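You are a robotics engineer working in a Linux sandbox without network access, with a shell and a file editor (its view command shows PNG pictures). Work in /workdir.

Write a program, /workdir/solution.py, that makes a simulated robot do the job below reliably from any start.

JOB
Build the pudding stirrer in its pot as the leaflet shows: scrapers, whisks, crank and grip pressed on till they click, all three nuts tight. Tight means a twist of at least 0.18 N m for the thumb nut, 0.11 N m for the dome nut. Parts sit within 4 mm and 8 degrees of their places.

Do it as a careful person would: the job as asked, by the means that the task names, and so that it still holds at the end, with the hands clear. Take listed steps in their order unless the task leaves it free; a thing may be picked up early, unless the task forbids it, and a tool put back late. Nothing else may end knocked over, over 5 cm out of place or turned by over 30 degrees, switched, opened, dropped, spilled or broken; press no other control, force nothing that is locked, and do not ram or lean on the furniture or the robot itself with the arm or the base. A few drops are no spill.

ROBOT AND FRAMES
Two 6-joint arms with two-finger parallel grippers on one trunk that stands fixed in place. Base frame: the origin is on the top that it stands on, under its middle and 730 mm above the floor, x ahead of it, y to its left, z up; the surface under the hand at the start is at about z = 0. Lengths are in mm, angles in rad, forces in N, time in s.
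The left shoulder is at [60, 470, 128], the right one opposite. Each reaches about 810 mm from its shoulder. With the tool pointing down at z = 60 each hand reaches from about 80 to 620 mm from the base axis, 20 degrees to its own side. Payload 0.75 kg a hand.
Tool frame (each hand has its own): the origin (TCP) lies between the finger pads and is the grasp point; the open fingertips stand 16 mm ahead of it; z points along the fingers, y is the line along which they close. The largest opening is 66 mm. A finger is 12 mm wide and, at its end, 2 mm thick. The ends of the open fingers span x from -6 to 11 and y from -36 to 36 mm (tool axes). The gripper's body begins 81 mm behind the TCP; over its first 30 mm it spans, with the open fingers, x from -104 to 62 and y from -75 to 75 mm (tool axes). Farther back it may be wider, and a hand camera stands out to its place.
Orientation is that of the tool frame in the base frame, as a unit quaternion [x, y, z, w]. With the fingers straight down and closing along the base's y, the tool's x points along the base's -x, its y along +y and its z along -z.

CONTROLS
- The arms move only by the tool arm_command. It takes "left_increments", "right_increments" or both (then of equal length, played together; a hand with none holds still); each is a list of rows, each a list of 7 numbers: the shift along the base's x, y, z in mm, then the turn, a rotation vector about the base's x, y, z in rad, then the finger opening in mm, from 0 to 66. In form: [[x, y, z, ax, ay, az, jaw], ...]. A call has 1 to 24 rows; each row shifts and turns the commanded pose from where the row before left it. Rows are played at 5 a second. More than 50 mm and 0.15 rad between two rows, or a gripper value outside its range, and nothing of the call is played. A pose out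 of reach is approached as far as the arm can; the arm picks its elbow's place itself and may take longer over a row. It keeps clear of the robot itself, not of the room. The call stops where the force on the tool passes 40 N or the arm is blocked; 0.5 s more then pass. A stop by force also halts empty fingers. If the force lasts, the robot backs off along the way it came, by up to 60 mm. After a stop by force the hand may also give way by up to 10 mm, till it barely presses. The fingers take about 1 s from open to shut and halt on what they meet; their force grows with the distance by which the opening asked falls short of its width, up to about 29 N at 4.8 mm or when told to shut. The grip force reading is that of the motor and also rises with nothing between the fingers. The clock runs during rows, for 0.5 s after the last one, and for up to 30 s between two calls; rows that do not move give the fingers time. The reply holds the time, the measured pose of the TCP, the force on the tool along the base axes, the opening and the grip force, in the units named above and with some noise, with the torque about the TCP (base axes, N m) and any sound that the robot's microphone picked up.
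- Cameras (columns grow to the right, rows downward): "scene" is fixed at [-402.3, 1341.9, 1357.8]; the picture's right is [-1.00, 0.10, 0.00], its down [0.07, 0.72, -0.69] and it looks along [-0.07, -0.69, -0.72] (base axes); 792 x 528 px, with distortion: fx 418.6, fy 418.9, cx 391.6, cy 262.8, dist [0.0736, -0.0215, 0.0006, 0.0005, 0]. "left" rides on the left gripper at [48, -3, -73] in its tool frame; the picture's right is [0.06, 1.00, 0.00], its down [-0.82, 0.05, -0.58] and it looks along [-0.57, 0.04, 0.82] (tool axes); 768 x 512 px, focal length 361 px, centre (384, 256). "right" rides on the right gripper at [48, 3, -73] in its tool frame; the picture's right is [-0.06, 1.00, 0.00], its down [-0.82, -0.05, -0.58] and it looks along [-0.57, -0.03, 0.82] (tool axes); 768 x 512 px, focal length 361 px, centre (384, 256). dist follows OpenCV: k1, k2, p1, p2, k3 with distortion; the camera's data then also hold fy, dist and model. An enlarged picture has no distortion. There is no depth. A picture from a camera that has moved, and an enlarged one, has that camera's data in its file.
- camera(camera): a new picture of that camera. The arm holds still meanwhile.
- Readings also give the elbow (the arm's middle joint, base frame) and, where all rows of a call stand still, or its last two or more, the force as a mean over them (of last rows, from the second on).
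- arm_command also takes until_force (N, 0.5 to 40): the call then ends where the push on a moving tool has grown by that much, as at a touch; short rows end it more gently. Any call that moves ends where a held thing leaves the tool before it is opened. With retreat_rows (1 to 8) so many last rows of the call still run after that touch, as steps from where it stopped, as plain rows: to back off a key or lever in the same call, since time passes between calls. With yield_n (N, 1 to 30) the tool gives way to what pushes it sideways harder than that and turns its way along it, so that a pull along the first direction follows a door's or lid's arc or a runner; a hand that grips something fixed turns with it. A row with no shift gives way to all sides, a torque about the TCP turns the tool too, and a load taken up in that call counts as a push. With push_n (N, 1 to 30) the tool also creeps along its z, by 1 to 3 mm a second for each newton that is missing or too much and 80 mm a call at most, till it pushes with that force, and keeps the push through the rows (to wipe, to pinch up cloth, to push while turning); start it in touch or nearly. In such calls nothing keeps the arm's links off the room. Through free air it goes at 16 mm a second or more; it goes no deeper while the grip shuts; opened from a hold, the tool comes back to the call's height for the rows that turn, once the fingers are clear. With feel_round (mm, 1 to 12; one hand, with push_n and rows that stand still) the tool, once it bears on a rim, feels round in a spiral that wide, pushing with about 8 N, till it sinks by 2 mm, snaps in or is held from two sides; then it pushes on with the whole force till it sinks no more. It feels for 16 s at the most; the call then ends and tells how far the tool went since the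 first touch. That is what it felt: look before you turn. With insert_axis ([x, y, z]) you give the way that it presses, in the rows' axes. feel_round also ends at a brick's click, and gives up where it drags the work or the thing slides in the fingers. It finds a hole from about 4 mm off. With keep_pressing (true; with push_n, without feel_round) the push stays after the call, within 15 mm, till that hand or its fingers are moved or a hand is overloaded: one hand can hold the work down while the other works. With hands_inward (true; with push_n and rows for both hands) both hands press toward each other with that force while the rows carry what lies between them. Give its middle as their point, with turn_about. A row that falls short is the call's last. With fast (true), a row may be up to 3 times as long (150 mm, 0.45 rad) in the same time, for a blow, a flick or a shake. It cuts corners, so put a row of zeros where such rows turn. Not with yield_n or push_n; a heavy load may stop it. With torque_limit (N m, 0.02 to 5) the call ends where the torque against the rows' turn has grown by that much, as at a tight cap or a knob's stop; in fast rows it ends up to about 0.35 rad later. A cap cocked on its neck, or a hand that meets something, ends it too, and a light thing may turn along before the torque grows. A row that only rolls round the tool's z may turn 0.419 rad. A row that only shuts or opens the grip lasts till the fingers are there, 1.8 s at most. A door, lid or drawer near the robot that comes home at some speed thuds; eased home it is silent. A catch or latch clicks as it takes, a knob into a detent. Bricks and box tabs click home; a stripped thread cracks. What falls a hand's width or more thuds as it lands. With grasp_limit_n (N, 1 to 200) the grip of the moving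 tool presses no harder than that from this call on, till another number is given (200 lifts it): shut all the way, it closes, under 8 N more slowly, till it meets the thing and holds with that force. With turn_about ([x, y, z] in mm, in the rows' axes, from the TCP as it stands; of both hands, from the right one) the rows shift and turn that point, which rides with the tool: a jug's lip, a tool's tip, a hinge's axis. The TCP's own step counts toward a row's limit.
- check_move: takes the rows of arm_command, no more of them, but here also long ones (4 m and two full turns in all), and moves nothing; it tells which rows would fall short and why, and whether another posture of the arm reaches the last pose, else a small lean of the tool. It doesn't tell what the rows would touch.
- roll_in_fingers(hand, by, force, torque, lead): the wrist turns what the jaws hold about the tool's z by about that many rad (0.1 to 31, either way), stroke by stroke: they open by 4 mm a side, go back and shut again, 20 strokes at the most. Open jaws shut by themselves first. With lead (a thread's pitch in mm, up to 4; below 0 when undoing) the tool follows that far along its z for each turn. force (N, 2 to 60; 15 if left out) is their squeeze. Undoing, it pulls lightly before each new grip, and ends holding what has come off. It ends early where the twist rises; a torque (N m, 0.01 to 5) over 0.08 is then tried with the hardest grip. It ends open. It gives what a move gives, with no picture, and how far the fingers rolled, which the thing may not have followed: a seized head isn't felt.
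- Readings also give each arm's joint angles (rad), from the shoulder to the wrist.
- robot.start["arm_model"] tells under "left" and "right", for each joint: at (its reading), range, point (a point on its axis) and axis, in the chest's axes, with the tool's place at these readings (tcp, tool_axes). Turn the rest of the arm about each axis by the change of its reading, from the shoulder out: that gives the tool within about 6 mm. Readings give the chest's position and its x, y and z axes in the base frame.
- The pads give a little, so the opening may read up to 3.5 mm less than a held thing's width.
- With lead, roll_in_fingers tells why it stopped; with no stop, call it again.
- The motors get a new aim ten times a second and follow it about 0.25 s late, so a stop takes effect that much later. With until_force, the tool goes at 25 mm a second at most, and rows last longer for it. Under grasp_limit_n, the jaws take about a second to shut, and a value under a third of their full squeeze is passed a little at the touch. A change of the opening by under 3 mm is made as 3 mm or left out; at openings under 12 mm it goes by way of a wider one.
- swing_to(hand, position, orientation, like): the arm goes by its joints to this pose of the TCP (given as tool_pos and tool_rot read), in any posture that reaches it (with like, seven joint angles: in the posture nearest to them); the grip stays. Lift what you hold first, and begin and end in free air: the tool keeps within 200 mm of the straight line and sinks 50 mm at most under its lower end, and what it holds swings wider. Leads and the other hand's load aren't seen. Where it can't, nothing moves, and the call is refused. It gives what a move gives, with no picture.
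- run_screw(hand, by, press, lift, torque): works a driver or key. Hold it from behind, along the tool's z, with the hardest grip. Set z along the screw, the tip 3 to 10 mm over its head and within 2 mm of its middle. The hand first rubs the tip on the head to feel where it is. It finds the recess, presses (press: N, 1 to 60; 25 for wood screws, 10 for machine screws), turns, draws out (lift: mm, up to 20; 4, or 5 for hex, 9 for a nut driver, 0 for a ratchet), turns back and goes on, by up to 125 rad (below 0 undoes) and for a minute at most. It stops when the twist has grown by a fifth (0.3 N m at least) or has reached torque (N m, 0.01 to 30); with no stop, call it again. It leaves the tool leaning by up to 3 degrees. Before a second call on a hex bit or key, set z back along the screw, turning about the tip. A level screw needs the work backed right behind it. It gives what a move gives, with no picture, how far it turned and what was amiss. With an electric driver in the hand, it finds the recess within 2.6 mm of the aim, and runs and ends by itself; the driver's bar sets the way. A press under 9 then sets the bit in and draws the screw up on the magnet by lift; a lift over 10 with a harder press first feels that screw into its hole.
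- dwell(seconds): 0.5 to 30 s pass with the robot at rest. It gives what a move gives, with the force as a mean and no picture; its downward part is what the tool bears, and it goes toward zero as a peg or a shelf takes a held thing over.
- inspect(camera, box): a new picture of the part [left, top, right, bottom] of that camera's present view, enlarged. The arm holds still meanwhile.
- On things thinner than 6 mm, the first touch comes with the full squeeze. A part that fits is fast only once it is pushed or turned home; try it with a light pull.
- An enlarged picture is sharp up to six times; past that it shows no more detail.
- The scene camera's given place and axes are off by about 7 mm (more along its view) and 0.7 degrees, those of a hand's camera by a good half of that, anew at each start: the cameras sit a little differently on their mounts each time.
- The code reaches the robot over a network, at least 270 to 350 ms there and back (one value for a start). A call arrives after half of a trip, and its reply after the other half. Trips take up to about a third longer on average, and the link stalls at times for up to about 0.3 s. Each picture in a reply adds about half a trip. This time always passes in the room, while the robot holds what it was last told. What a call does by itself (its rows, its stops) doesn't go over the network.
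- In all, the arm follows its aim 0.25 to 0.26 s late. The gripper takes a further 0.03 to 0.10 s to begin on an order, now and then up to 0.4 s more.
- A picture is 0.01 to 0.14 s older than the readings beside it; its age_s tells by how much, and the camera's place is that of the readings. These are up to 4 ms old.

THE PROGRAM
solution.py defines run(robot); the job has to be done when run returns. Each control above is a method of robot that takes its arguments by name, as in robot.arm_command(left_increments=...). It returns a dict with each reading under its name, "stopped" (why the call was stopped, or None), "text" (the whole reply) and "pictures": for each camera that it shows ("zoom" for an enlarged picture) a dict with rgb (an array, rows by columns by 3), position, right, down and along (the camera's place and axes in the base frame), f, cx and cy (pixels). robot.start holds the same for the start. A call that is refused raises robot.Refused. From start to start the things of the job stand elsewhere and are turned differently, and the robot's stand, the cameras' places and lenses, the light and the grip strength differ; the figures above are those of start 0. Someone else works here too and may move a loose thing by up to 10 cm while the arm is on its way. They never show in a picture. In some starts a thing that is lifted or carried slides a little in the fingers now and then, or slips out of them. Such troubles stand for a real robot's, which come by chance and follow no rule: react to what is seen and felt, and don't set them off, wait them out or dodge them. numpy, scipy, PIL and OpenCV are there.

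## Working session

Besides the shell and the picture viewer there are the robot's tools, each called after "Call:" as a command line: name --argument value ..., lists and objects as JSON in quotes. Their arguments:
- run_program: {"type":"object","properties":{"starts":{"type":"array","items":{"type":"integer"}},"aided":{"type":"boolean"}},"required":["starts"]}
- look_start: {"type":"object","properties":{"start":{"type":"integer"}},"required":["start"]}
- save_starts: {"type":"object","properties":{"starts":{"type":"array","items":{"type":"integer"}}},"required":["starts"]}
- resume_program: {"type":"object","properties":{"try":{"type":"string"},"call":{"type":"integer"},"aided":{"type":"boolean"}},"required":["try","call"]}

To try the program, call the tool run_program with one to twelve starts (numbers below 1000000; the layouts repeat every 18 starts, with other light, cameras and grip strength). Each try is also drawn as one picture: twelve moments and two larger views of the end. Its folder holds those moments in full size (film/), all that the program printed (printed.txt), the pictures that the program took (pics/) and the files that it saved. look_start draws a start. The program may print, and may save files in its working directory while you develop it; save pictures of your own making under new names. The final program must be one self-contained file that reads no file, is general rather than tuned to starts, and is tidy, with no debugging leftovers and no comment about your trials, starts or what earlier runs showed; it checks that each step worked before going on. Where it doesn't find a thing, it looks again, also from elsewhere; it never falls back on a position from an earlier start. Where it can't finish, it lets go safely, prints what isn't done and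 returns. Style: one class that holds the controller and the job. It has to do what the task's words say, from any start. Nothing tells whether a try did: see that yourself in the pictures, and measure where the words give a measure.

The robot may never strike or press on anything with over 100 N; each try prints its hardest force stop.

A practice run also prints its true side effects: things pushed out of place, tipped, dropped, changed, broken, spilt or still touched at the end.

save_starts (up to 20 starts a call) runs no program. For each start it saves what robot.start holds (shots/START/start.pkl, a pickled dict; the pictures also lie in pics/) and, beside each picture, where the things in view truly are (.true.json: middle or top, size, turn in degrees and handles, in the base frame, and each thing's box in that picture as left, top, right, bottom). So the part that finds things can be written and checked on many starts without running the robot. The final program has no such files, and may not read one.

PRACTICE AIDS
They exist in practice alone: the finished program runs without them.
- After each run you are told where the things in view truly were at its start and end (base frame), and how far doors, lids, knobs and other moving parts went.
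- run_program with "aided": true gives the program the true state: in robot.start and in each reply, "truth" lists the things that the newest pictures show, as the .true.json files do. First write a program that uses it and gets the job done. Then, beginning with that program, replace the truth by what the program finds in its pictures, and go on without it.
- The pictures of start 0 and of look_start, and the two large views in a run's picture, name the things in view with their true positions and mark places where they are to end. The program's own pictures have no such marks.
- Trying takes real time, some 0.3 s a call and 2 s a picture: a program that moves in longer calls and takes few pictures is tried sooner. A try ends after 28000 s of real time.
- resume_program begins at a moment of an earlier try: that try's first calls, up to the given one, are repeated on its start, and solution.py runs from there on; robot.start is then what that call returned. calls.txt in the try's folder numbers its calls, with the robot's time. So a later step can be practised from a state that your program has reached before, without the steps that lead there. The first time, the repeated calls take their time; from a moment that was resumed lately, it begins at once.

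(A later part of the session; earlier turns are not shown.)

```bash
cd /workdir && cat src/55_travel.py src/60_measuring.py src/65_handling.py
```

```text
    # ------------------------------------------------------------ keeping clear

    def obstacles(self, *but):
        """All that stands on the table and the boards, apart from some parts and from what the hands hold."""
        left_out = [*but, *(arm.held for arm in self.arms.values())]
        return self.fixtures + [(BULKS[part.kind], part.place) for part in self.parts if part not in left_out]

    def arm_bulk(self, hand, joints=None, opening=None):
        """A hand's fingers, housing, forearm and load as placed bodies."""
        arm = self.arms[hand]
        tool, lines = chain(arm.side, (arm.joints if joints is None else joints) + arm.offset)
        elbow, along = lines[2, 0], unit(lines[4, 0] - lines[2, 0])
        forearm = pose(elbow, np.c_[np.cross(lines[2, 1], along), lines[2, 1], along])
        bulk = [(fingers(round(opening or arm.width)), tool), (HOUSING, tool), (ARM_LINK, forearm)]
        bulk += [(BULKS[arm.held.kind], tool @ arm.hold)] if arm.held else []
        return [(body, arm.base @ place) for body, place in bulk]

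    def room(self, hand, tool, others, opening=None, enough=30.0):
        """How far a gripper at this pose keeps from other bodies."""
        opening = self.arms[hand].width if opening is None else opening
        return clearance(fingers(round(opening)), tool, others, clearance(HOUSING, tool, others, enough + 5) - 5)

    def arm_room(self, hand, joints, others, enough, opening=None):
        """How far an arm and its load keep from other bodies."""
        for body, place in self.arm_bulk(hand, joints, opening):
            enough = clearance(body, place, others, enough)
        return enough

    def is_free(self, hand, joints, others, margin):
        return self.arm_room(hand, joints, others, margin) >= margin

    def way_out(self, hand, joints, others, opening=None):
        """A short straight way from a cramped posture into free air: its joint angles, the room at its end,
        and whether it is safe."""
        arm = self.arms[hand]
        tool, room = true_tool(arm, joints), self.arm_room(hand, joints, others, FREE_AIR, opening)
        slanted = [unit(level(yaw) + rise * Z) for rise in (1.5, 0.3) for yaw in YAWS[::3]]
        best = (-np.inf, [joints], room)
        for direction in (Z, -tool[:3, 2], None, *slanted):
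            path, rooms = [joints], [room]
            while rooms[-1] < FREE_AIR and len(path) < 20:
                step = (joints - 0.018 * len(path) * SHOULDER if direction is None
                        else joints_for(arm, pose(8 * len(path) * direction) @ tool))
                if step is None or np.abs(step - path[-1]).max() > 0.15:
                    break
                path.append(step)
                rooms.append(self.arm_room(hand, step, others, FREE_AIR, opening))
            merit = min(min(rooms) - min(room, 12) + 1.5, 0) - 0.5 * (FREE_AIR - rooms[-1])
            best = max(best, (merit, path, rooms), key=lambda way: way[0])
            if merit == 0:
                break
        _, path, rooms = best
        return SimpleNamespace(path=path, room=rooms[-1], safe=min(rooms) > np.clip(room - 1.5, 0, 5.5) and rooms[-1] > 8)

    def travel(self, hand, goal, rest=0, alone=True):
        """Swing to a pose, by straight ways where it is cramped, with the shoulder lifted as far as obstacles ask."""
        arm = self.arms[hand]
        others = self.supports + self.obstacles() + self.arm_bulk(OTHER[hand])
        opening, last_resort = max(arm.width, arm.jaw), not alone or self.arms[OTHER[hand]].parked
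        leaving = self.way_out(hand, arm.joints, others, opening)
        coming = self.way_out(hand, self.posture(hand, goal), others, None if arm.held else arm.jaw)
        start, end = leaving.path[-1], coming.path[-1]
        for margin, lift in product((20.0, 13.0, 7.0) if last_resort else (20.0,), (0.0, 0.12, 0.25, 0.4, 0.6)):
            stops = [start, start - lift * SHOULDER, end - lift * SHOULDER, end] if lift else [start, end]
            path = np.vstack([np.linspace(a, b, int(np.abs((b - a) / JOINT_STEP).max() * 20 / margin) + 2)[1:]
                              for a, b in zip(stops, stops[1:])])
            needs = np.min([way.room - 2 + 5 * np.abs((path - way.path[-1]) / JOINT_STEP).max(1)
                            for way in (leaving, coming)], axis=0).clip(max=margin)
            if coming.safe and all(self.arm_room(hand, joints, others, need, None if arm.held else arm.jaw) >= need
                                   for joints, need in zip(path, needs)):
                return self.play(hand, [*leaving.path[:0:-2][::-1], *path, *coming.path[:-1:2][::-1]], rest)
        if last_resort:
            raise Trouble(f"the {hand} hand finds no free way to {np.round(goal[:3, 3])}")
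        self.park(OTHER[hand])
        return self.travel(hand, goal, rest)

    def park(self, hand):
        arm = self.arms[hand]
        if not arm.parked:
            self.travel(hand, tool_pose((270, 400 * arm.side, 270), -0.3 * arm.side), alone=False)
            arm.parked = True

    # ------------------------------------------------------------ looking

    def close_up(self, hand, body, place, margin=8.0):
        """An enlarged picture of a placed body from where the hand is; None if it is out of view."""
        camera = SimpleNamespace(pose=self.tool(hand) @ self.arms[hand].mount, f=FOCAL, centre=PICTURE / 2)
        corners = apply(place, body.corners)
        pixels = project(camera, corners)
        margin *= FOCAL / norm(corners - camera.pose[:3, 3]).min()
        low, high = np.maximum(pixels.min(0) - margin, 0), np.minimum(pixels.max(0) + margin, PICTURE)
        if (high - low).min() < 10:
            return None
        size = PICTURE * np.clip(np.ceil(((high - low) / PICTURE).max() * 128), 22, 128) / 128
        corner = np.clip(np.round((low + high - size) / 2), 0, PICTURE - size)
        return self.photograph(hand, None if size[0] > 700 else (*corner, *(corner + size)))

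    def viewpoints(self, hand, target, distance, slopes, screens):
        """Three free poses that see a point past some screening bodies, from well spread directions."""
        arm, found, chosen = self.arms[hand], [], []
        for yaw, slope in product(np.arange(20) * np.pi / 10, np.radians(slopes)):
            sight = np.cos(slope) * level(yaw) - np.sin(slope) * Z
            for eye in (target - distance * sight, target - 1.3 * distance * sight):
                tool = self.looking_at(hand, target, eye, row=115)
                joints = joints_for(arm, tool)
                if easy(joints) and tool[0, 3] > 90 and tool[2, 3] > 95:
                    found.append(SimpleNamespace(tool=tool, joints=joints, sight=sight, eye=eye))
                    break
        others = self.obstacles() + self.arm_bulk(OTHER[hand])
        screens = [(body, place) for body, place in screens if depth_inside(body, apply(inverse(place), [target])) < -12]
        while found and len(chosen) < 3:
            last = chosen[-1].joints if chosen else arm.joints
            best = max(found, key=lambda each: min([norm(each.sight - other.sight) for other in chosen] + [0.95])
                       - 0.004 * np.abs((each.joints - last) / JOINT_STEP).max())
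            found = [each for each in found if each is not best]
            if self.is_free(hand, best.joints, others, 28.0) and not any(
                    hidden_by(body, apply(inverse(place), [target]), apply(inverse(place), best.eye))[0]
                    for body, place in screens):
                chosen.append(best)
        return [each.tool for each in chosen]

    def look_at(self, body, place, margin, slopes, screens):
        """Enlarged pictures of a placed body from several sides, by the nearest free hand."""
        target, views = apply(place, body.middle), []
        hand = min(HANDS, key=lambda each: norm(target - self.arms[each].base[:3, 3]) + 1000 * bool(self.arms[each].held))
        self.park(OTHER[hand])
        for tool in self.viewpoints(hand, target, max(215.0, 2.3 * body.radius), slopes, screens):
            self.travel(hand, tool, rest=2)
            views.append(self.close_up(hand, body, place, margin))
        return [view for view in views if view]

    # ------------------------------------------------------------ measuring parts

    def members(self, part):
        """A part and all that rides on it; the paddle turns freely, so it is no member of the pot."""
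        return [part] + [member for other in self.parts if other.base is part and other.kind != "paddle"
                         for member in self.members(other)]

    def outline(self, part):
        """The shape of a part with its members."""
        members = self.members(part)
        return BODIES[part.kind] if len(members) == 1 else shape(
            *[moved(BODIES[member.kind], inverse(part.place) @ member.place) for member in members], spacing=2)

    def neighbours(self, part):
        """The other parts that may hide some of a part."""
        body, members = BODIES[part.kind], self.members(part)
        return [(BODIES[other.kind], other.place) for other in self.parts if other not in members and
                norm((other.place - part.place)[:2, 3]) < 40 + 1.3 * (BODIES[other.kind].radius + body.radius)]

    def put(self, part, place):
        """Keep a new pose for a part, and move along what is fitted to it. On a peg, only a seat's height can change."""
        part.place = place
        if part.base:
            seat = inverse(part.base.place) @ place
            part.seat = shift(z=(seat - part.seat)[2, 3]) @ part.seat if part.kind in PEGGED else seat
        for other in self.parts:
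            if other.base is part:
                self.put(other, place @ other.seat)

    def measure(self, part, margin=12.0):
        """Look at a part from several sides; tells whether it is near the place where it was thought to be."""
        self.put(part, part.place)
        body, others, place, pot = self.outline(part), self.neighbours(part), part.place, self.the("pot")
        in_pot = norm((place - pot.place)[:2, 3]) < 70 and place[2, 3] < 60
        loose = not part.base and part is not pot
        for _ in range(3):
            slopes, screens = ((55, 68, 80), ()) if in_pot else ((42, 58, 78), others)
            aim, views = place, self.look_at(body, place, margin, slopes, screens)
            if not loose:
                place, score = fit_standing(part.kind, body, aim, views, others)
            elif views and apply(aim, body.corners)[:, 2].min() < 25:
                place, score = fit_shape(body, aim, views, others, 5.0)
                place, score = fit_closely(part.kind, place if score > LIKELY else aim, views, self.supports, others)
            else:
                place, score = fit_aloft(part.kind, aim, views, others)
            if score < LIKELY:
                return False
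            if norm(apply(place, body.middle) - apply(aim, body.middle)) < 9:
                break
        self.put(part, facing(place, pot.place[:3, 0]) if loose and part.kind == "paddle" else place)
        return True

    def locate(self, part):
        """Measure where a part is, after a search if need be; tells how far off it was thought to be."""
        middle, before = BODIES[part.kind].middle, part.place
        found = self.measure(part)
        if part.base and not found:
            self.locate(self.the("pot"))
            if not self.measure(part, 60.0):
                raise Trouble(f"the {part.kind} is not to be seen on its seat")
        elif not found:
            self.search(part)
        return norm((apply(part.place, middle) - apply(before, middle))[:2])

    def arrive(self, hand, part, tool):
        """Travel to a pose near a part, and make sure that the part has not been moved meanwhile."""
        arm, body = self.arms[hand], self.outline(part)
        self.travel(hand, tool, rest=2)
        if arm.held:
            arm.held.place = self.tool(hand) @ arm.hold
        view = self.close_up(hand, body, part.place)
        if not view or fit_shape(body, part.place, [view], self.neighbours(part), 1.5, UNMOVED)[1] < LIKELY:
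            if self.locate(part) > 1.5:
                raise Trouble(f"the {part.kind} has been moved")
            self.travel(hand, tool, rest=2)

    def measure_held(self, hand, *helpers, known=False):
        """Measure how a part sits in the fingers; tells how far off that was thought to be.

        A hold that is known from a better view is only given up for one that fits clearly better.
        """
        arm, tool = self.arms[hand], self.tool(hand)
        part, body = arm.held, BODIES[arm.held.kind]
        part.place = tool @ arm.hold
        views = [view for view in (self.close_up(each, body, part.place, 14.0) for each in (hand, *helpers)) if view]
        tool, others = views[0].tool, self.neighbours(part)
        fits = [fit_shape(body, tool @ arm.hold, views, others, 2.5, HELD, tool)]
        for slide, pitch in product((0, 5, 10), (0, 0.2, -0.2)) if fits[0][1] < 0.48 else ():
            guess = shift(z=slide) @ about(PAD, turn(pitch * Y)) @ arm.hold
            for play, doubt in ((HELD, 0.05), (SLIPPED, 0.12)):
                place, score = fit_shape(body, tool @ guess, views, others, 4.0, play, tool)
                fits.append((place, score - doubt))
        if known:
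            fits.append((tool @ arm.hold, fit_shape(body, tool @ arm.hold, views, others, 0.6, STILL, tool)[1] + 0.07))
        part.place, score = max(fits, key=lambda fit: fit[1])
        if score < 0.3:
            raise Trouble(f"the {part.kind} does not sit in the fingers as it should")
        before, arm.hold = arm.hold, inverse(tool) @ part.place
        return norm((arm.hold - before)[:3, 3])

    # ------------------------------------------------------------ choosing grasps

    def effort(self, hand, *tools):
        """The worst strain over some tool poses; infinite if one is out of reach."""
        postures = [joints_for(self.arms[hand], tool) for tool in tools]
        return np.inf if any(joints is None for joints in postures) else max(map(strain, postures))

    def easiest(self, options, opening, others):
        """Of options (cost, hand, tool pose, ...), the cheapest once cramped room is counted in; or None."""
        best = None
        for cost, hand, tool, *rest in sorted(options, key=lambda option: option[0]):
            if cost >= (best[0] if best else np.inf):
                break
            room = self.room(hand, tool, others, opening, enough=10)
            cost += 0.15 * (10 - room) + 0.6 * max(2.5 - room, 0)
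            if room > -2.5 and cost < (best[0] if best else np.inf):
                best = cost, hand, tool, *rest
        return best

    def easiest_of(self, tools, opening, others):
        """The hand and the tool pose that suit best for coming in along the fingers."""
        best = self.easiest([(self.effort(hand, tool, tool @ shift(z=-45)), hand, tool)
                             for hand, tool in product(HANDS, tools)], opening, others)
        if best is None:
            raise Trouble(f"no hand gets to {np.round(tools[0][:3, 3])}")
        return best[1:]

    def best_seat(self, hand, part, hold, job):
        """The cost of fitting a part with this hold, and the seat on its base that costs least."""
        sizes = KINDS[part.kind]
        seats = job.seats if angle_between(hold[:3, 2], -Z) < 0.65 else []
        tools = [(job.base.place @ seat @ inverse(hold), seat) for seat in seats]
        best = self.easiest([(self.effort(hand, tool, shift(z=sizes.clear) @ tool), hand, tool, seat)
                             for tool, seat in tools], sizes.width + 8, self.obstacles(part))
        return (best[0], best[3]) if best else (np.inf, None)

    def grasps(self, part):
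        """The hands and tool poses that can take a part from about above, each after its cost."""
        kind, sizes = part.kind, KINDS[part.kind]
        ways = [("top", None, 0.0), ("side", None, 0.0), ("bottom", None, 0.0)]
        ways += [("side", sizes.top, 3.5)] if sizes.side and sizes.top > sizes.side + 15 else []
        for (way, height, extra), pitch in product(ways, PITCHES):
            for grasp in holds(kind, way, pitch, height):
                tool, over_top = part.place @ grasp, max(-grasp[2, 2], 0) * (way == "side")
                lean = angle_between(tool[:3, 2], -Z)
                for hand in HANDS if lean < 0.75 else ():
                    cost = self.effort(hand, tool, shift(z=25) @ tool, tool @ shift(z=-45))
                    if cost < np.inf:
                        yield cost + extra + lean + 4 * abs(pitch) + 8 * over_top, hand, tool

    def eased(self, hand, tool, span, opening, ground, others):
        """The cost of a grasp's cramped room, and the grasp drawn back till the fingertips are off the ground."""
        def sunk(each):
            return 3.5 - min(self.room(hand, each, ground, width, enough=3.5) for width in (span, opening))

        back = min(sunk(tool), 5)
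        tool = tool @ shift(z=-back)
        room = min(self.room(hand, tool @ shift(z=-far), others, opening, enough=8) for far in (0, 20, 45))
        cost = 0.3 * (8 - room) + 3 * max(-room, 0) + max(back - 2.5, 0) + 2 * sunk(tool)
        return cost if room > -4 else np.inf, tool

    def choose_grasp(self, part, job):
        """The hand, tool pose and opening to take a part with; best is a hold that also serves to fit it."""
        found = [(cost + self.random.uniform(0, self.mishaps), hand, tool) for cost, hand, tool in self.grasps(part)]
        rise = afloat(part.kind, part.place, self.supports)
        ground = [(body, shift(z=np.clip(rise, -1, 4) * (abs(rise) < 5)) @ place) for body, place in self.supports]
        others, best = self.obstacles(part), (np.inf, None, None, None)
        for (cost, hand, tool), slack in product(sorted(found, key=lambda item: item[0])[:200], (20, 10)):
            cost += 0.03 * (20 - slack)
            if cost >= best[0]:
                continue
            span = span_between(part.kind, inverse(tool) @ part.place)
            extra, tool = self.eased(hand, tool, span, span + slack, ground, others)
            cost += extra
            if cost < best[0]:
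                before = joints_for(self.arms[hand], tool @ shift(z=-45))
                cost += 0 if before is not None and self.way_out(hand, before, others, span + slack).safe else np.inf
            if job and cost < best[0]:
                cost += min(self.best_seat(hand, part, inverse(tool) @ part.place, job)[0], 6)
            if cost < best[0]:
                best = cost, hand, tool, span + slack
        if best[1] is None:
            raise Trouble(f"no hand can take the {part.kind} where it lies")
        return best[1:]

    # ------------------------------------------------------------ taking, passing and putting down

    def holder(self, part):
        return next((hand for hand in HANDS if self.arms[hand].held is part), None)

    def close_in(self, hand, tool):
        """Come in along the open fingers, and shut them."""
        self.move(hand, tool @ shift(z=-12), step=15)
        self.settle(hand, tool, PAD, across=1.1, height=1.1)
        self.set_jaw(hand, 0.0)

    def take_hold(self, hand, part):
        """Check that the shut fingers have a part between them, and keep how it sits."""
        arm = self.arms[hand]
        hold = squeezed(part.kind, inverse(self.tool(hand)) @ part.place)
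        if not span_between(part.kind, hold, 13) - 6 < arm.width + PAD_GIVE < span_between(part.kind, hold) + 4:
            raise Trouble(f"the fingers have not got hold of the {part.kind}")
        arm.held, arm.hold = part, hold

    def let_go(self, hand, extra=10.0, back=45.0):
        """Open the fingers a little and draw them off."""
        arm, tool = self.arms[hand], self.tool(hand)
        if arm.held:
            arm.held.place, arm.held = tool @ arm.hold, None
        self.set_jaw(hand, arm.width + extra)
        backs = [far for far in (back, back / 2, back / 4) if self.reaches(hand, tool @ shift(z=-far))]
        self.move(hand, tool @ shift(z=-max(backs, default=0)), step=10)

    def pick(self, part, job=None):
        """Take up a part; tells with which hand."""
        self.locate(part)
        hand, tool, opening = self.choose_grasp(part, job)
        self.park(OTHER[hand])
        self.arms[hand].jaw = opening
        self.arrive(hand, part, tool @ shift(z=-45))
        self.close_in(hand, tool)
        self.take_hold(hand, part)
        self.play(hand, self.way_out(hand, self.arms[hand].joints, self.supports + self.obstacles()).path, rest=2)
        self.measure_held(hand)
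        return hand

    def plan_hand_over(self, giver, job):
        """The giver's pose, and the other hand's hold and opening, for taking a part from its top; or None."""
        taker, arm = OTHER[giver], self.arms[giver]
        part, others, grasps, found = arm.held, self.obstacles(), [], []
        opening = KINDS[part.kind].width + 18
        giving = [(fingers(round(arm.width)), inverse(arm.hold)), (HOUSING, inverse(arm.hold))]
        for pitch in PITCHES:
            options = holds(part.kind, "top", pitch)
            cost = 4 * abs(pitch) + min(self.best_seat(taker, part, inverse(options[0]), job)[0], 6)
            rooms = [min(self.room(taker, grasp, giving, opening - less, enough=9) for less in (0, 18)) for grasp in options]
            grasps += [(cost + 0.4 * (9 - room), grasp) for room, grasp in zip(rooms, options) if room > 0]
        grasps = sorted(grasps, key=lambda item: item[0])[:16]
        for (x, z), yaw, lean, roll in product(((360, 190), (350, 240), (290, 300)), (0, 0.5, -0.5, 1, -1),
                                               (0.3, 0.6, 0.9, 1.2, 1.5), range(12)):
            tool = tool_pose((x, 0, z), yaw - arm.side * np.pi / 2, lean) @ turn(roll * np.pi / 6 * Z)
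            top = (tool @ arm.hold)[:3, 2]
            cost = self.effort(giver, tool, tool @ shift(z=-60)) if top[2] > -0.1 and top[1] * arm.side < 0 else np.inf
            for extra, grasp in grasps if cost < 3 else ():
                goal = tool @ arm.hold @ grasp
                found.append((cost + extra - 0.3 * top[2] + z / 300 + self.effort(taker, goal, goal @ shift(z=-60)),
                              tool, grasp))
        for cost, tool, grasp in sorted(found, key=lambda item: item[0])[:400]:
            giving = joints_for(arm, tool)
            taking = [joints_for(self.arms[taker], tool @ arm.hold @ grasp @ shift(z=-back)) for back in (0, 55)]
            if (cost < np.inf and self.is_free(giver, giving, others, 30) and self.is_free(taker, taking[0], others, 25)
                    and self.is_free(taker, taking[1], others + self.arm_bulk(giver, giving), 14)):
                return tool, grasp, opening
        return None

    def hand_over(self, giver, job):
        """Pass a part to the other hand, which takes it from its top, if that can be done; tells which hand has it."""
        taker, arm = OTHER[giver], self.arms[giver]
        part = arm.held
        self.park(taker)
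        plan = self.plan_hand_over(giver, job)
        if plan is None:
            return giver
        tool, grasp, self.arms[taker].jaw = plan
        self.travel(giver, tool, rest=3)
        self.measure_held(giver)
        self.travel(taker, part.place @ grasp @ shift(z=-55), rest=2, alone=False)
        self.measure_held(giver, taker)
        self.close_in(taker, part.place @ grasp)
        self.take_hold(taker, part)
        self.let_go(giver, 24, 60)
        self.measure_held(taker, giver)
        self.park(giver)
        return taker

    def gap(self, hand, seat):
        """How far the held part is over a seat, by the hand's readings."""
        return (self.tool(hand) @ self.arms[hand].hold - seat)[2, 3]

    def lower(self, hand, seat, beyond=2.0):
        """Lower the held part toward a seat until it bears; tells how near to the seat it has come."""
        gap = self.gap(hand, seat)
        for _ in range(5):
            self.move(hand, shift(z=-beyond) @ seat @ inverse(self.arms[hand].hold), step=4, until_force=8)
            before, gap = gap, min(gap, self.gap(hand, seat))
            if gap > before - 1.5 or (gap < 3 - beyond and not self.reply["stopped"]):
                break
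        return gap

    def set_down(self, hand, taker, keep_off=()):
        """Put the held part on a free level spot, where some hand can easily take it again."""
        arm = self.arms[hand]
        body, others, found = BULKS[arm.held.kind], [*self.obstacles(), *self.stands, *keep_off], []
        resting = tool_pose((0, 0, 0), 0) @ arm.hold
        axis = resting[:3, 2]
        resting = swing(axis, axis * ((0, 0, 1) if abs(axis[2]) > 0.7 else (1, 1, 0))) @ resting
        resting = shift(*-apply(resting, body.middle)[:2], -apply(resting, body.corners)[:, 2].min()) @ resting
        for x, y in product(range(130, 471, 20), range(-400, 401, 25)):
            heights = floor(self.supports, circle(body.radius + 10, 0, (x, y)))
            reach = self.effort(taker, *[tool_pose((x, y, z), -self.arms[taker].side * 1.2) for z in (20, 110)])
            for k in range(8) if np.ptp(heights) < 1 else ():
                spot = shift(x, y, heights[0]) @ turn(k * np.pi / 4 * Z) @ resting
                tool = spot @ inverse(arm.hold)
                found.append((min(reach, 9) + self.effort(hand, tool, shift(z=45) @ tool)
                              + norm((tool - self.tool(hand))[:2, 3]) / 400, spot, tool))
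        for free, (cost, spot, tool) in product((40, 28, 18), sorted(found, key=lambda item: item[0])):
            if (cost < np.inf and clearance(body, spot, others, free) >= free
                    and self.room(hand, tool, self.obstacles() + self.stands, arm.width + free) >= free / 2):
                self.travel(hand, shift(z=45) @ tool)
                self.move(hand, shift(z=10) @ tool, step=12)
                self.lower(hand, spot, 6.0)
                return self.let_go(hand, 16)
        raise Trouble(f"there is no free spot for the {arm.held.kind}")

    def fetch(self, part, job):
        """Get a part into a hand that can fit it, by way of the other hand or the table; tells the hand and seat."""
        for _ in range(4):
            hand = self.holder(part) or self.pick(part, job)
            if angle_between(self.arms[hand].hold[:3, 2], -Z) > 0.75:
                hand = self.hand_over(hand, job)
            seat = self.best_seat(hand, part, self.arms[hand].hold, job)[1]
            if seat is not None:
                return hand, seat
            self.set_down(hand, min(HANDS, key=lambda each: min(
                norm((job.base.place @ seat - self.arms[each].base)[:2, 3]) for seat in job.seats)))
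        raise Trouble(f"the {part.kind} cannot be got into a hold that serves")

    def draw_back(self, keep):
        """After trouble, bring both hands up and away; unless they are to keep it, they put down what they hold."""
        for hand in sorted(HANDS, key=lambda each: bool(self.arms[each].held)):
            arm = self.arms[hand]
            for _ in range(3):
                try:
                    if arm.jaw < 1 and not arm.held:
                        self.let_go(hand)
                    if arm.held and not keep:
                        self.set_down(hand, hand)
                    self.park(hand)
                    break
                except (Trouble, self.robot.Refused) as trouble:
                    self.note(trouble)
```

```bash
cd /workdir && cat src/70_assembly.py src/90_job.py
```

```text
    # ------------------------------------------------------------ putting parts on

    def way_down(self, hand):
        """Straight down, in the axes in which the robot takes its orders."""
        arm = self.arms[hand]
        motion = np.linalg.solve(jacobian(arm.side, arm.joints + arm.offset), np.r_[-Z @ arm.base[:3, :3], 0, 0, 0])
        return unit(jacobian(arm.side, arm.joints)[:3] @ motion)

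    def feel_home(self, hand, seat, force):
        """Feel round for the hole, then push; tells how far over its seat the part is then.

        Where the feeling runs out of time, it leaves the command far from the tool, so that is set anew.
        """
        if self.order(hand, [np.zeros(6)] * 6, push_n=force, feel_round=3.0, insert_axis=self.way_down(hand).tolist()):
            arm = self.arms[hand]
            here = (np.array(self.reply[hand + name]).tolist() for name in ("_tool_pos", "_tool_rot", "_joint angles"))
            self.take_readings(self.robot.swing_to(hand=hand, **dict(zip(("position", "orientation", "like"), here))))
            arm.lead, arm.axis = np.zeros(6), read_tool(arm, arm.joints)[:3, 2]
        return self.gap(hand, seat)

    def push(self, hand):
        """Bear straight down on what the hand touches, harder and harder till it clicks, and ease off again."""
        arm, count = self.arms[hand], 0
        bend = -jacobian(arm.side, arm.joints + arm.offset)[2] / JOINT_STIFFNESS
        row = 2.5 * jacobian(arm.side, arm.joints) @ bend
        while not self.clicked and arm.force[2] < 31 and count < 24:
            self.order(hand, [row] * 2)
            count += 2
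        self.order(hand, [-2 * row] * (count // 2))

    def hover(self, hand, job, seat):
        """Carry the held part to just over where it meets its seat, and measure it there."""
        arm = self.arms[hand]
        sizes, above = KINDS[arm.held.kind], seat @ shift(z=KINDS[arm.held.kind].entry + 4)
        self.arrive(hand, job.guide, shift(z=sizes.clear) @ seat @ inverse(arm.hold))
        self.measure_held(hand)
        if sizes.clear > sizes.entry + 20:
            self.move(hand, shift(z=12) @ above @ inverse(arm.hold), step=8)
        for _ in range(3):
            self.settle(hand, above @ inverse(arm.hold), arm.hold[:3, 3], across=0.6, tries=8)
            if self.measure_held(hand, known=True) < 0.8:
                break

    def slide_on(self, hand, job, seat, loose=2.5):
        """Let the held part down onto its seat; where it catches, feel for the way in."""
        self.hover(hand, job, seat)
        self.slide_down(hand, seat, loose)

    def slide_down(self, hand, seat, loose):
        if self.lower(hand, seat) > loose and self.feel_home(hand, seat, 8) > loose + 1:
            raise Trouble(f"the {self.arms[hand].held.kind} does not go down onto its seat")

    def stand_in_pot(self, hand, job, seat):
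        """Let the held paddle down into the pot, and centre it once more just over the bottom."""
        self.hover(hand, job, seat)
        self.lower(hand, shift(z=18) @ seat, 0.0)
        self.measure_held(hand, known=True)
        hold = self.arms[hand].hold
        self.settle(hand, shift(z=4) @ seat @ inverse(hold), hold[:3, 3], across=0.6)
        self.lower(hand, seat)

    def clip_on(self, hand, job, seat):
        """Push the held part onto its peg, where it should click."""
        arm = self.arms[hand]
        entered = KINDS[arm.held.kind].entry - 8
        self.hover(hand, job, seat)
        if self.lower(hand, seat) > entered:
            self.feel_home(hand, seat, 25)
        if not self.clicked:
            if self.gap(hand, seat) > entered or norm((self.tool(hand) @ arm.hold - seat)[:2, 3]) > 5:
                raise Trouble(f"the {arm.held.kind} has missed its peg")
            self.push(hand)

    def thread_on(self, hand, job, seat):
        """Set the held nut on the start of its thread."""
        self.slide_on(hand, job, seat, KINDS[self.arms[hand].held.kind].entry - 2.5)

    def centre_shaft(self, hand, job, seat):
        """Put the held bush over the shaft where that stands, and draw it to the hole in the bridge."""
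        over_shaft = shift(*(apply(self.the("paddle").place, (0, 0, 120)) - seat[:3, 3])[:2]) @ seat
        self.hover(hand, job, over_shaft)
        self.slide_down(hand, shift(z=22) @ over_shaft, 2.5)
        if self.gap(hand, seat) > 12:
            self.settle(hand, shift(z=15) @ seat @ inverse(self.arms[hand].hold), tries=2)
        self.slide_down(hand, seat, 2.5)

    def lay_on_rim(self, hand, job, seat):
        """Lay the held lid on the pot. Let go of on the bridge's edge, it would tip in, so it is looked at first."""
        self.hover(hand, job, seat)
        if 2.5 < self.lower(hand, seat) < 8:
            self.feel_home(hand, seat, 8)
        self.measure_held(hand, known=True)
        if not self.sits_right(self.arms[hand].held, seat, 4.5):
            raise Trouble("the lid does not go down onto the rim")

    def sits_right(self, part, seat, loose):
        """Whether a part is on a seat, or at most so far over it, by the poses last measured."""
        off = inverse(seat) @ part.place
        twist = abs(heading(off[:3, 0])) if KINDS[part.kind].symmetry else 0.0
        return (norm(off[:2, 3]) < 3.6 and -3 < off[2, 3] < loose and twist < 0.12
                and angle_between(off[:3, 2], Z) < (0.07 if loose < 4 else 0.2))

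    def check_seat(self, part, job, seat):
        """See that a part sits on its seat; where it seems not to, its base may have been moved along with it."""
        aim, found = job.base.place @ seat, self.measure(part)
        if found and norm((part.place - aim)[:2, 3]) < 1.5 and self.sits_right(part, aim, job.loose):
            return
        self.locate(job.guide)
        before, aim = aim, job.base.place @ seat
        if not found:
            part.place = shift(*(aim - before)[:2, 3]) @ part.place
        if not found or not self.sits_right(part, aim, job.loose):
            self.locate(part)
            if not self.sits_right(part, aim, job.loose):
                raise Trouble(f"the {part.kind} does not sit right")

    def put_on(self, part, job):
        """Fetch a part, put it on a seat and see that it sits there."""
        self.locate(job.guide)
        hand, seat = self.fetch(part, job)
        self.clicked = False
        job.method(hand, job, job.base.place @ seat)
        self.let_go(hand)
        if self.clicked:
            part.place = job.base.place @ seat
        else:
            self.check_seat(part, job, seat)
        part.base, part.seat = job.base, seat
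        self.put(part, part.place)

    def press_home(self, part):
        """Press a part down with the fingertips till it clicks."""
        self.locate(part)
        height, opening = (HUB, 15.0) if part.kind == "crank" else (BODIES[part.kind].high[2], 2.0)
        top = apply(part.place, (0, 0, height))
        hand, tool = self.easiest_of([tool_pose(top, yaw, lean) @ pose(-TIP) for yaw in YAWS for lean in (0, 0.15)],
                                     opening, self.obstacles(part))
        self.park(OTHER[hand])
        self.arms[hand].jaw = opening
        self.arrive(hand, part, tool @ shift(z=-45))
        self.move(hand, shift(z=16) @ tool, step=12)
        self.settle(hand, shift(z=4) @ tool, TIP, across=0.7, tries=8)
        self.move(hand, shift(z=-3) @ tool, step=2, until_force=6)
        self.push(hand)
        self.let_go(hand, 0)
        if not self.clicked:
            raise Trouble(f"the {part.kind} has not clicked")

    # ------------------------------------------------------------ nuts

    def twist(self, hand):
        """The torque that the wrist turns a nut on with, its own friction included."""
        return -self.arms[hand].axis @ self.reply[hand + "_ft_torque"]

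    def roll(self, hand, angle, step=0.14, sink=0.0, **options):
        """Turn the wrist alone, clockwise from above, while the hand sinks; tells whether nothing stopped it."""
        count = int(abs(angle) / step) + 1
        row = np.r_[sink * self.way_down(hand), angle * self.arms[hand].axis] / count
        return self.order(hand, [row] * count, **options)

    def wind(self, hand, wound):
        """Turn the free wrist to an angle. A wobble on the way shows how far the commanded axis was mistaken."""
        arm = self.arms[hand]
        angle = arm.side * arm.joints[5] - wound
        for part in [angle / 2] * 2 if abs(angle) > 4 else [angle]:
            before, rolled = read_tool(arm, arm.joints)[:3, 2], turn(part * arm.axis)[:3, :3]
            self.roll(hand, part, 0.35, fast=True)
            if abs(part) > 1.5:
                wobble = read_tool(arm, arm.joints)[:3, 2] - before
                arm.axis = unit(arm.axis + rolled @ np.linalg.lstsq(rolled - np.eye(3), wobble, rcond=0.1)[0])

    def regrip(self, hand, nut, wound, aside=0.0):
        """Open the fingers round a nut, wind the wrist back, see where the nut is and take it."""
        arm, body = self.arms[hand], BODIES[nut.kind]
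        self.set_jaw(hand, KINDS[nut.kind].width + 14)
        if (self.tool(hand) - nut.place)[2, 3] < TIP[2] + 2:
            self.move(hand, shift(z=4) @ self.tool(hand))
        self.wind(hand, wound)
        view = self.close_up(hand, body, nut.place)
        place, score = fit_shape(body, pose(nut.place[:3, 3]), [view], self.neighbours(nut), 3.0, THREADED)
        if score < LIKELY:
            raise Trouble(f"the {nut.kind} is not where it should be")
        self.put(nut, place)
        tool = self.tool(hand)
        upright = swing(tool[:3, 2], -Z) @ pose(rotation=tool[:3, :3])
        goal = pose(place[:3, 3]) @ upright @ shift(-aside, 0, -NUT_DEPTH)
        if norm((goal - tool)[:3, 3]) > 1.8 or norm(rotation_between(tool, goal)) > 0.025:
            self.settle(hand, goal, PAD, 0.8, 0.8, 4)
            self.slacken(hand)
        self.set_jaw(hand, 0.0)
        if abs(arm.width + PAD_GIVE - KINDS[nut.kind].width) > 4:
            raise Trouble(f"the fingers have not got hold of the {nut.kind}")

    def pull_tight(self, hand, nut, torque):
        """Turn a nut on in small steps; tells whether it has taken this torque beyond the wrist's friction."""
        self.regrip(hand, nut, 2.0, 4.0)
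        twists = [0.0, 0.0]
        while (len(twists) < 32 and min(twists[-2:]) < 1.65 * torque + WRIST_FRICTION
               and self.roll(hand, 0.03, torque_limit=0.3)):
            twists.append(self.twist(hand))
        return sorted(twists)[-2] > torque + WRIST_FRICTION

    def tighten(self, nut, seat, torque, hands=HANDS):
        """Run a nut down its thread, stroke by stroke, and pull it tight."""
        hand = min(hands, key=lambda each: norm((nut.place - self.arms[each].base)[:2, 3]))
        arm = self.arms[hand]
        tool = tool_pose(nut.place[:3, 3] + NUT_DEPTH * Z, heading((nut.place - arm.base)[:3, 3]))
        arm.jaw = KINDS[nut.kind].width + 14
        self.travel(hand, shift(z=40) @ tool, alone=False)
        self.move(hand, shift(z=25) @ tool, step=12)
        self.slacken(hand)
        self.wind(hand, -2.7)
        for _ in range(24):
            self.regrip(hand, nut, 2.7)
            gap = (nut.place - nut.base.place @ seat)[2, 3]
            stopped = not self.roll(hand, 5.4, 0.14 if gap > 2.5 else 0.06, 0.9, torque_limit=0.1)
            if gap < 2.5 and (stopped or gap < 0) and self.pull_tight(hand, nut, torque):
                return self.let_go(hand, 14)
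        raise Trouble(f"the {nut.kind} does not get tight")

    def tighten_thumb_nut(self, nut):
        self.locate(nut.base)
        self.locate(nut)
        for hand in HANDS:
            if norm((nut.place - self.arms[hand].base)[:2, 3]) > norm((nut.place - self.arms[OTHER[hand]].base)[:2, 3]):
                self.park(hand)
        self.tighten(nut, shift(z=RIM + 12), 0.18)

    def tighten_dome_nut(self, nut):
        """The shaft would turn with the nut, so one hand holds the crank's pin meanwhile."""
        crank, options = nut.base, []
        self.locate(crank)
        self.locate(nut)
        pin, over_nut = apply(crank.place, (CRANK_PIN, 0, 25)), tool_pose(nut.place[:3, 3] + (NUT_DEPTH - 7) * Z, 0)
        for hand, yaw, lean in product(HANDS, YAWS, (1.0, 1.2, 1.4)):
            tool = tool_pose(pin, yaw, lean) @ pose(-PAD)
            turning = tool_pose(over_nut[:3, 3], heading((over_nut - self.arms[OTHER[hand]].base)[:3, 3]))
            options.append((self.effort(hand, tool, tool @ shift(z=-45))
                            + self.effort(OTHER[hand], turning, shift(z=40) @ turning), hand, tool))
        best = self.easiest(options, 26, self.obstacles(crank) + self.supports + [(ROLLING_HAND, over_nut)])
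        if best is None:
            raise Trouble("no hand can hold the crank")
        _, hand, tool = best
        self.park(OTHER[hand])
        self.arms[hand].jaw = 26
        self.arrive(hand, crank, tool @ shift(z=-45))
        self.close_in(hand, tool)
        if not 4 < self.arms[hand].width < 10:
            raise Trouble("the fingers have not got hold of the crank's pin")
        self.tighten(nut, shift(z=HUB), 0.11, [OTHER[hand]])
        self.let_go(hand, 18)
        self.park(hand)

    def square_crank(self, pot, crank, grip):
        """Turn the crank by its grip till it lies along the bridge."""
        for _ in range(6):
            self.locate(pot)
            self.locate(crank)
            error = wrap(heading(pot.place[:3, 0]) - heading(crank.place[:3, 0]))
            if abs(error) < 0.05:
                return
            error = np.clip(error + 0.01 * np.sign(error), -0.7, 0.7)
            hand, tool = self.easiest_of([grip.place @ grasp for pitch in PITCHES[:3] for grasp in holds("grip", "top", pitch)],
                                         45, self.obstacles(grip, crank))
            arc = [about(crank.place[:3, 3], turn(share * error * Z)) for share in np.arange(1, 7) / 6]
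            self.park(OTHER[hand])
            self.arms[hand].jaw = 45
            self.arrive(hand, crank, tool @ shift(z=-45))
            self.close_in(hand, tool)
            tool = self.tool(hand)
            self.move(hand, *[motion @ tool for motion in arc], step=4, rest=2)
            for _ in range(3):
                if norm((arc[-1] @ tool - self.tool(hand))[:2, 3]) > 1:
                    self.move(hand, arc[-1] @ tool, step=2, rest=2)
            before, after = (heading(apply(each, PAD) - crank.place[:3, 3]) for each in (tool, self.tool(hand)))
            self.put(crank, crank.place @ turn((after - before) * Z))
            self.let_go(hand, 16)
        raise Trouble("the crank does not lie along the bridge")

    # ------------------------------------------------------------ the pot

    def pot_track(self, pot, goal):
        """The room that the pot takes on its way to a goal; there, its handles also bar what is under them."""
        way = goal - pot.place[:3, 3]
        return [(POT_ROOM if share < 1 else POT_SHADOW, pose(share * way) @ pot.place) for share in np.linspace(0, 1, 6)]

    def in_the_way(self, pot, goal):
        """The loose parts that the pot would touch on its way to a goal, or leave no room to take."""
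        track = self.pot_track(pot, goal)
        return [part for part in self.parts if part is not pot and part.kind not in ("paddle", "bridge") and (
            clearance(BULKS[part.kind], part.place, track, 10) < 10
            or clearance(BULKS[part.kind], part.place, track[-1:], 32) < 32)]

    def plan_pot(self, pot):
        """The spot to draw the pot to, so that both hands can work over it."""
        found = []
        for x, y in product(range(175, 311, 15), range(-70, 71, 10)):
            cost = -x / 80
            for hand, arm in self.arms.items():
                yaw = heading((x, y) - arm.base[:2, 3])
                cost += self.effort(hand, tool_pose((x, y, 195), yaw))
                cost += min(self.effort(hand, tool_pose((x, y - TANG * arm.side, 135), yaw)), 4) * (hand == "right") / 2
            found.append((cost, np.array([x, y, pot.place[2, 3]])))
        best = (np.inf, None)
        for cost, goal in sorted(found, key=lambda item: item[0]):
            if cost < best[0] and all(clearance(POT_ROOM, place, self.supports[1:] + self.fixtures, 8) >= 8
                                      for _, place in self.pot_track(pot, goal)):
                best = min(best, (cost + 1.2 * len(self.in_the_way(pot, goal)), goal), key=lambda item: item[0])
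        if best[1] is None:
            raise Trouble("there is no spot for the pot within reach of both hands")
        return best[1]

    def clear_track(self, pot, goal):
        for part in self.in_the_way(pot, goal):
            hand = self.holder(part) or self.pick(part)
            self.set_down(hand, hand, self.pot_track(pot, goal))

    def drag(self, hand, goal):
        """Draw what the hand holds over the table. The soft arm trails, so it is led on in parts and then eased."""
        self.move(hand, goal, step=6)
        led = np.zeros(2)
        for _ in range(4):
            behind = (goal - self.tool(hand))[:2, 3]
            if norm(behind) > 6:
                self.move(hand, shift(*0.5 * behind) @ self.tool(hand), step=4)
                led += 0.5 * behind
        self.move(hand, shift(*-0.8 * (led + (goal - self.tool(hand))[:2, 3])) @ self.tool(hand), step=6)

    def draw_pot(self, pot, goal):
        """Pinch the pot's wall and slide it over the table to a goal."""
        for near in (14, 16, 22, 30):
            self.locate(pot)
            way = (goal - pot.place[:3, 3]) * (1, 1, 0)
            if norm(way) < near:
                return
            self.clear_track(pot, goal)
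            options, ahead = [], heading(way) if norm(way) > 40 else np.pi
            for hand, (extra, along), end, lean in product(HANDS, ((0, ahead), (3, ahead + np.pi)), ENDS, PITCHES):
                tool = tool_pose(pot.place[:3, 3] + 83 * level(along) + 67 * Z, along + end * np.pi / 2, lean) @ pose(-PAD)
                options.append((extra + self.effort(hand, tool, tool @ shift(z=-45), pose(way) @ tool), hand, tool))
            best = self.easiest(options, 30, self.obstacles(pot))
            if best is None:
                raise Trouble("no hand can draw the pot")
            _, hand, tool = best
            self.park(OTHER[hand])
            self.arms[hand].jaw = 30
            self.arrive(hand, pot, tool @ shift(z=-45))
            self.close_in(hand, tool)
            start = self.tool(hand)
            self.drag(hand, pose(way) @ tool)
            self.put(pot, shift(*(self.tool(hand) - start)[:2, 3]) @ pot.place)
            self.let_go(hand, 26)
        raise Trouble("the pot does not follow the hand")

    # ------------------------------------------------------------ the job

    def the(self, kind):
        return next(part for part in self.parts if part.kind == kind)

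    def insist(self, step, *arguments):
        """Do a step; after trouble, draw back and do it again."""
        for attempt in range(ATTEMPTS):
            self.mishaps = attempt
            try:
                return step(*arguments)
            except (Trouble, self.robot.Refused) as trouble:
                self.note(trouble)
                self.draw_back(keep=attempt % 2 == 0)
        raise Trouble("it went wrong too often")

    def fit(self, kind, base, seats, method, guide=None, loose=2.0):
        """Put a loose part of some kind on a free one of the seats on a base; the guide shows where that is."""
        middle = BODIES[kind].middle
        taken = [apply(part.seat, middle) for part in self.parts if part.kind == kind and part.base]
        seats = [seat for seat in seats if all(norm(apply(seat, middle) - spot) > 25 for spot in taken)]
        part = max((part for part in self.parts if part.kind == kind and not part.base), key=lambda each: each.place[2, 3])
        self.insist(self.put_on, part, SimpleNamespace(base=base, seats=seats, method=method, guide=guide or base, loose=loose))
        if kind in CLICKING and not self.clicked:
            self.insist(self.press_home, part)
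        return part

    def steps(self):
        """The steps of the job in the leaflet's order, each with its name."""
        pot, paddle, bridge, crank, grip = map(self.the, ("pot", "paddle", "bridge", "crank", "grip"))
        tangs = turned("scraper", [shift(TANG * end, 0, 5) for end in ENDS])
        pins = turned("whisk", [shift(0, PIN * end, 5) for end in ENDS])
        studs = turned("thumb nut", [shift(STUD * end, 0, RIM + 12) for end in ENDS])
        halves = [turn(angle * Z) @ shift(0, 1, 74.5) for angle in (0, np.pi)]
        yield "pot", lambda: self.insist(self.draw_pot, pot, self.plan_pot(pot))
        yield "paddle", lambda: self.fit("paddle", pot, [shift(z=4.5)], self.stand_in_pot, loose=3.0)
        for _ in ENDS:
            yield "scraper", lambda: self.fit("scraper", paddle, tangs, self.clip_on, loose=14.0)
        for _ in ENDS:
            yield "whisk", lambda: self.fit("whisk", paddle, pins, self.clip_on, loose=11.0)
        yield "bridge", lambda: self.fit("bridge", pot, turned("bridge", [shift(z=RIM)]), self.slide_on)
        yield "bush", lambda: (self.insist(self.locate, paddle),
                               self.fit("bush", bridge, turned("bush", [shift(z=1)]), self.centre_shaft, pot))
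        for _ in ENDS:
            yield "thumb nut", lambda: self.insist(self.tighten_thumb_nut,
                                                   self.fit("thumb nut", pot, studs, self.thread_on, loose=10.0))
        yield "lid", lambda: (self.insist(self.locate, pot), self.insist(self.locate, paddle),
                              self.fit("lid", pot, halves, self.lay_on_rim))
        yield "lid", lambda: self.fit("lid", pot, halves, self.lay_on_rim)
        yield "crank", lambda: self.fit("crank", paddle, [shift(z=97.2)], lambda *at: self.slide_on(*at, 4.5), pot, 5.0)
        yield "dome nut", lambda: self.insist(self.tighten_dome_nut, self.fit(
            "dome nut", crank, turned("dome nut", [shift(z=HUB)]), self.thread_on, loose=12.0))
        yield "grip", lambda: self.fit("grip", crank, turned("grip", [shift(CRANK_PIN, 0, 7.8)]), self.clip_on, loose=16.0)
        yield "crank's turn", lambda: self.insist(self.square_crank, pot, crank, grip)

    def build(self):
        """Do the whole job. Where a step cannot be finished, let go and tell what is left."""
        left = [("everything", None)]
        try:
            self.survey(self.calibrate())
            left = list(self.steps())
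            while left:
                left[0][1]()
                self.note(f"{left.pop(0)[0]}: done")
        except (Trouble, self.robot.Refused) as trouble:
            self.note(trouble)
        self.draw_back(keep=False)
        self.note("not done: " + ", ".join(name for name, _ in left) if left else "the stirrer is built")


def run(robot):
    StirrerBuilder(robot).build()
```

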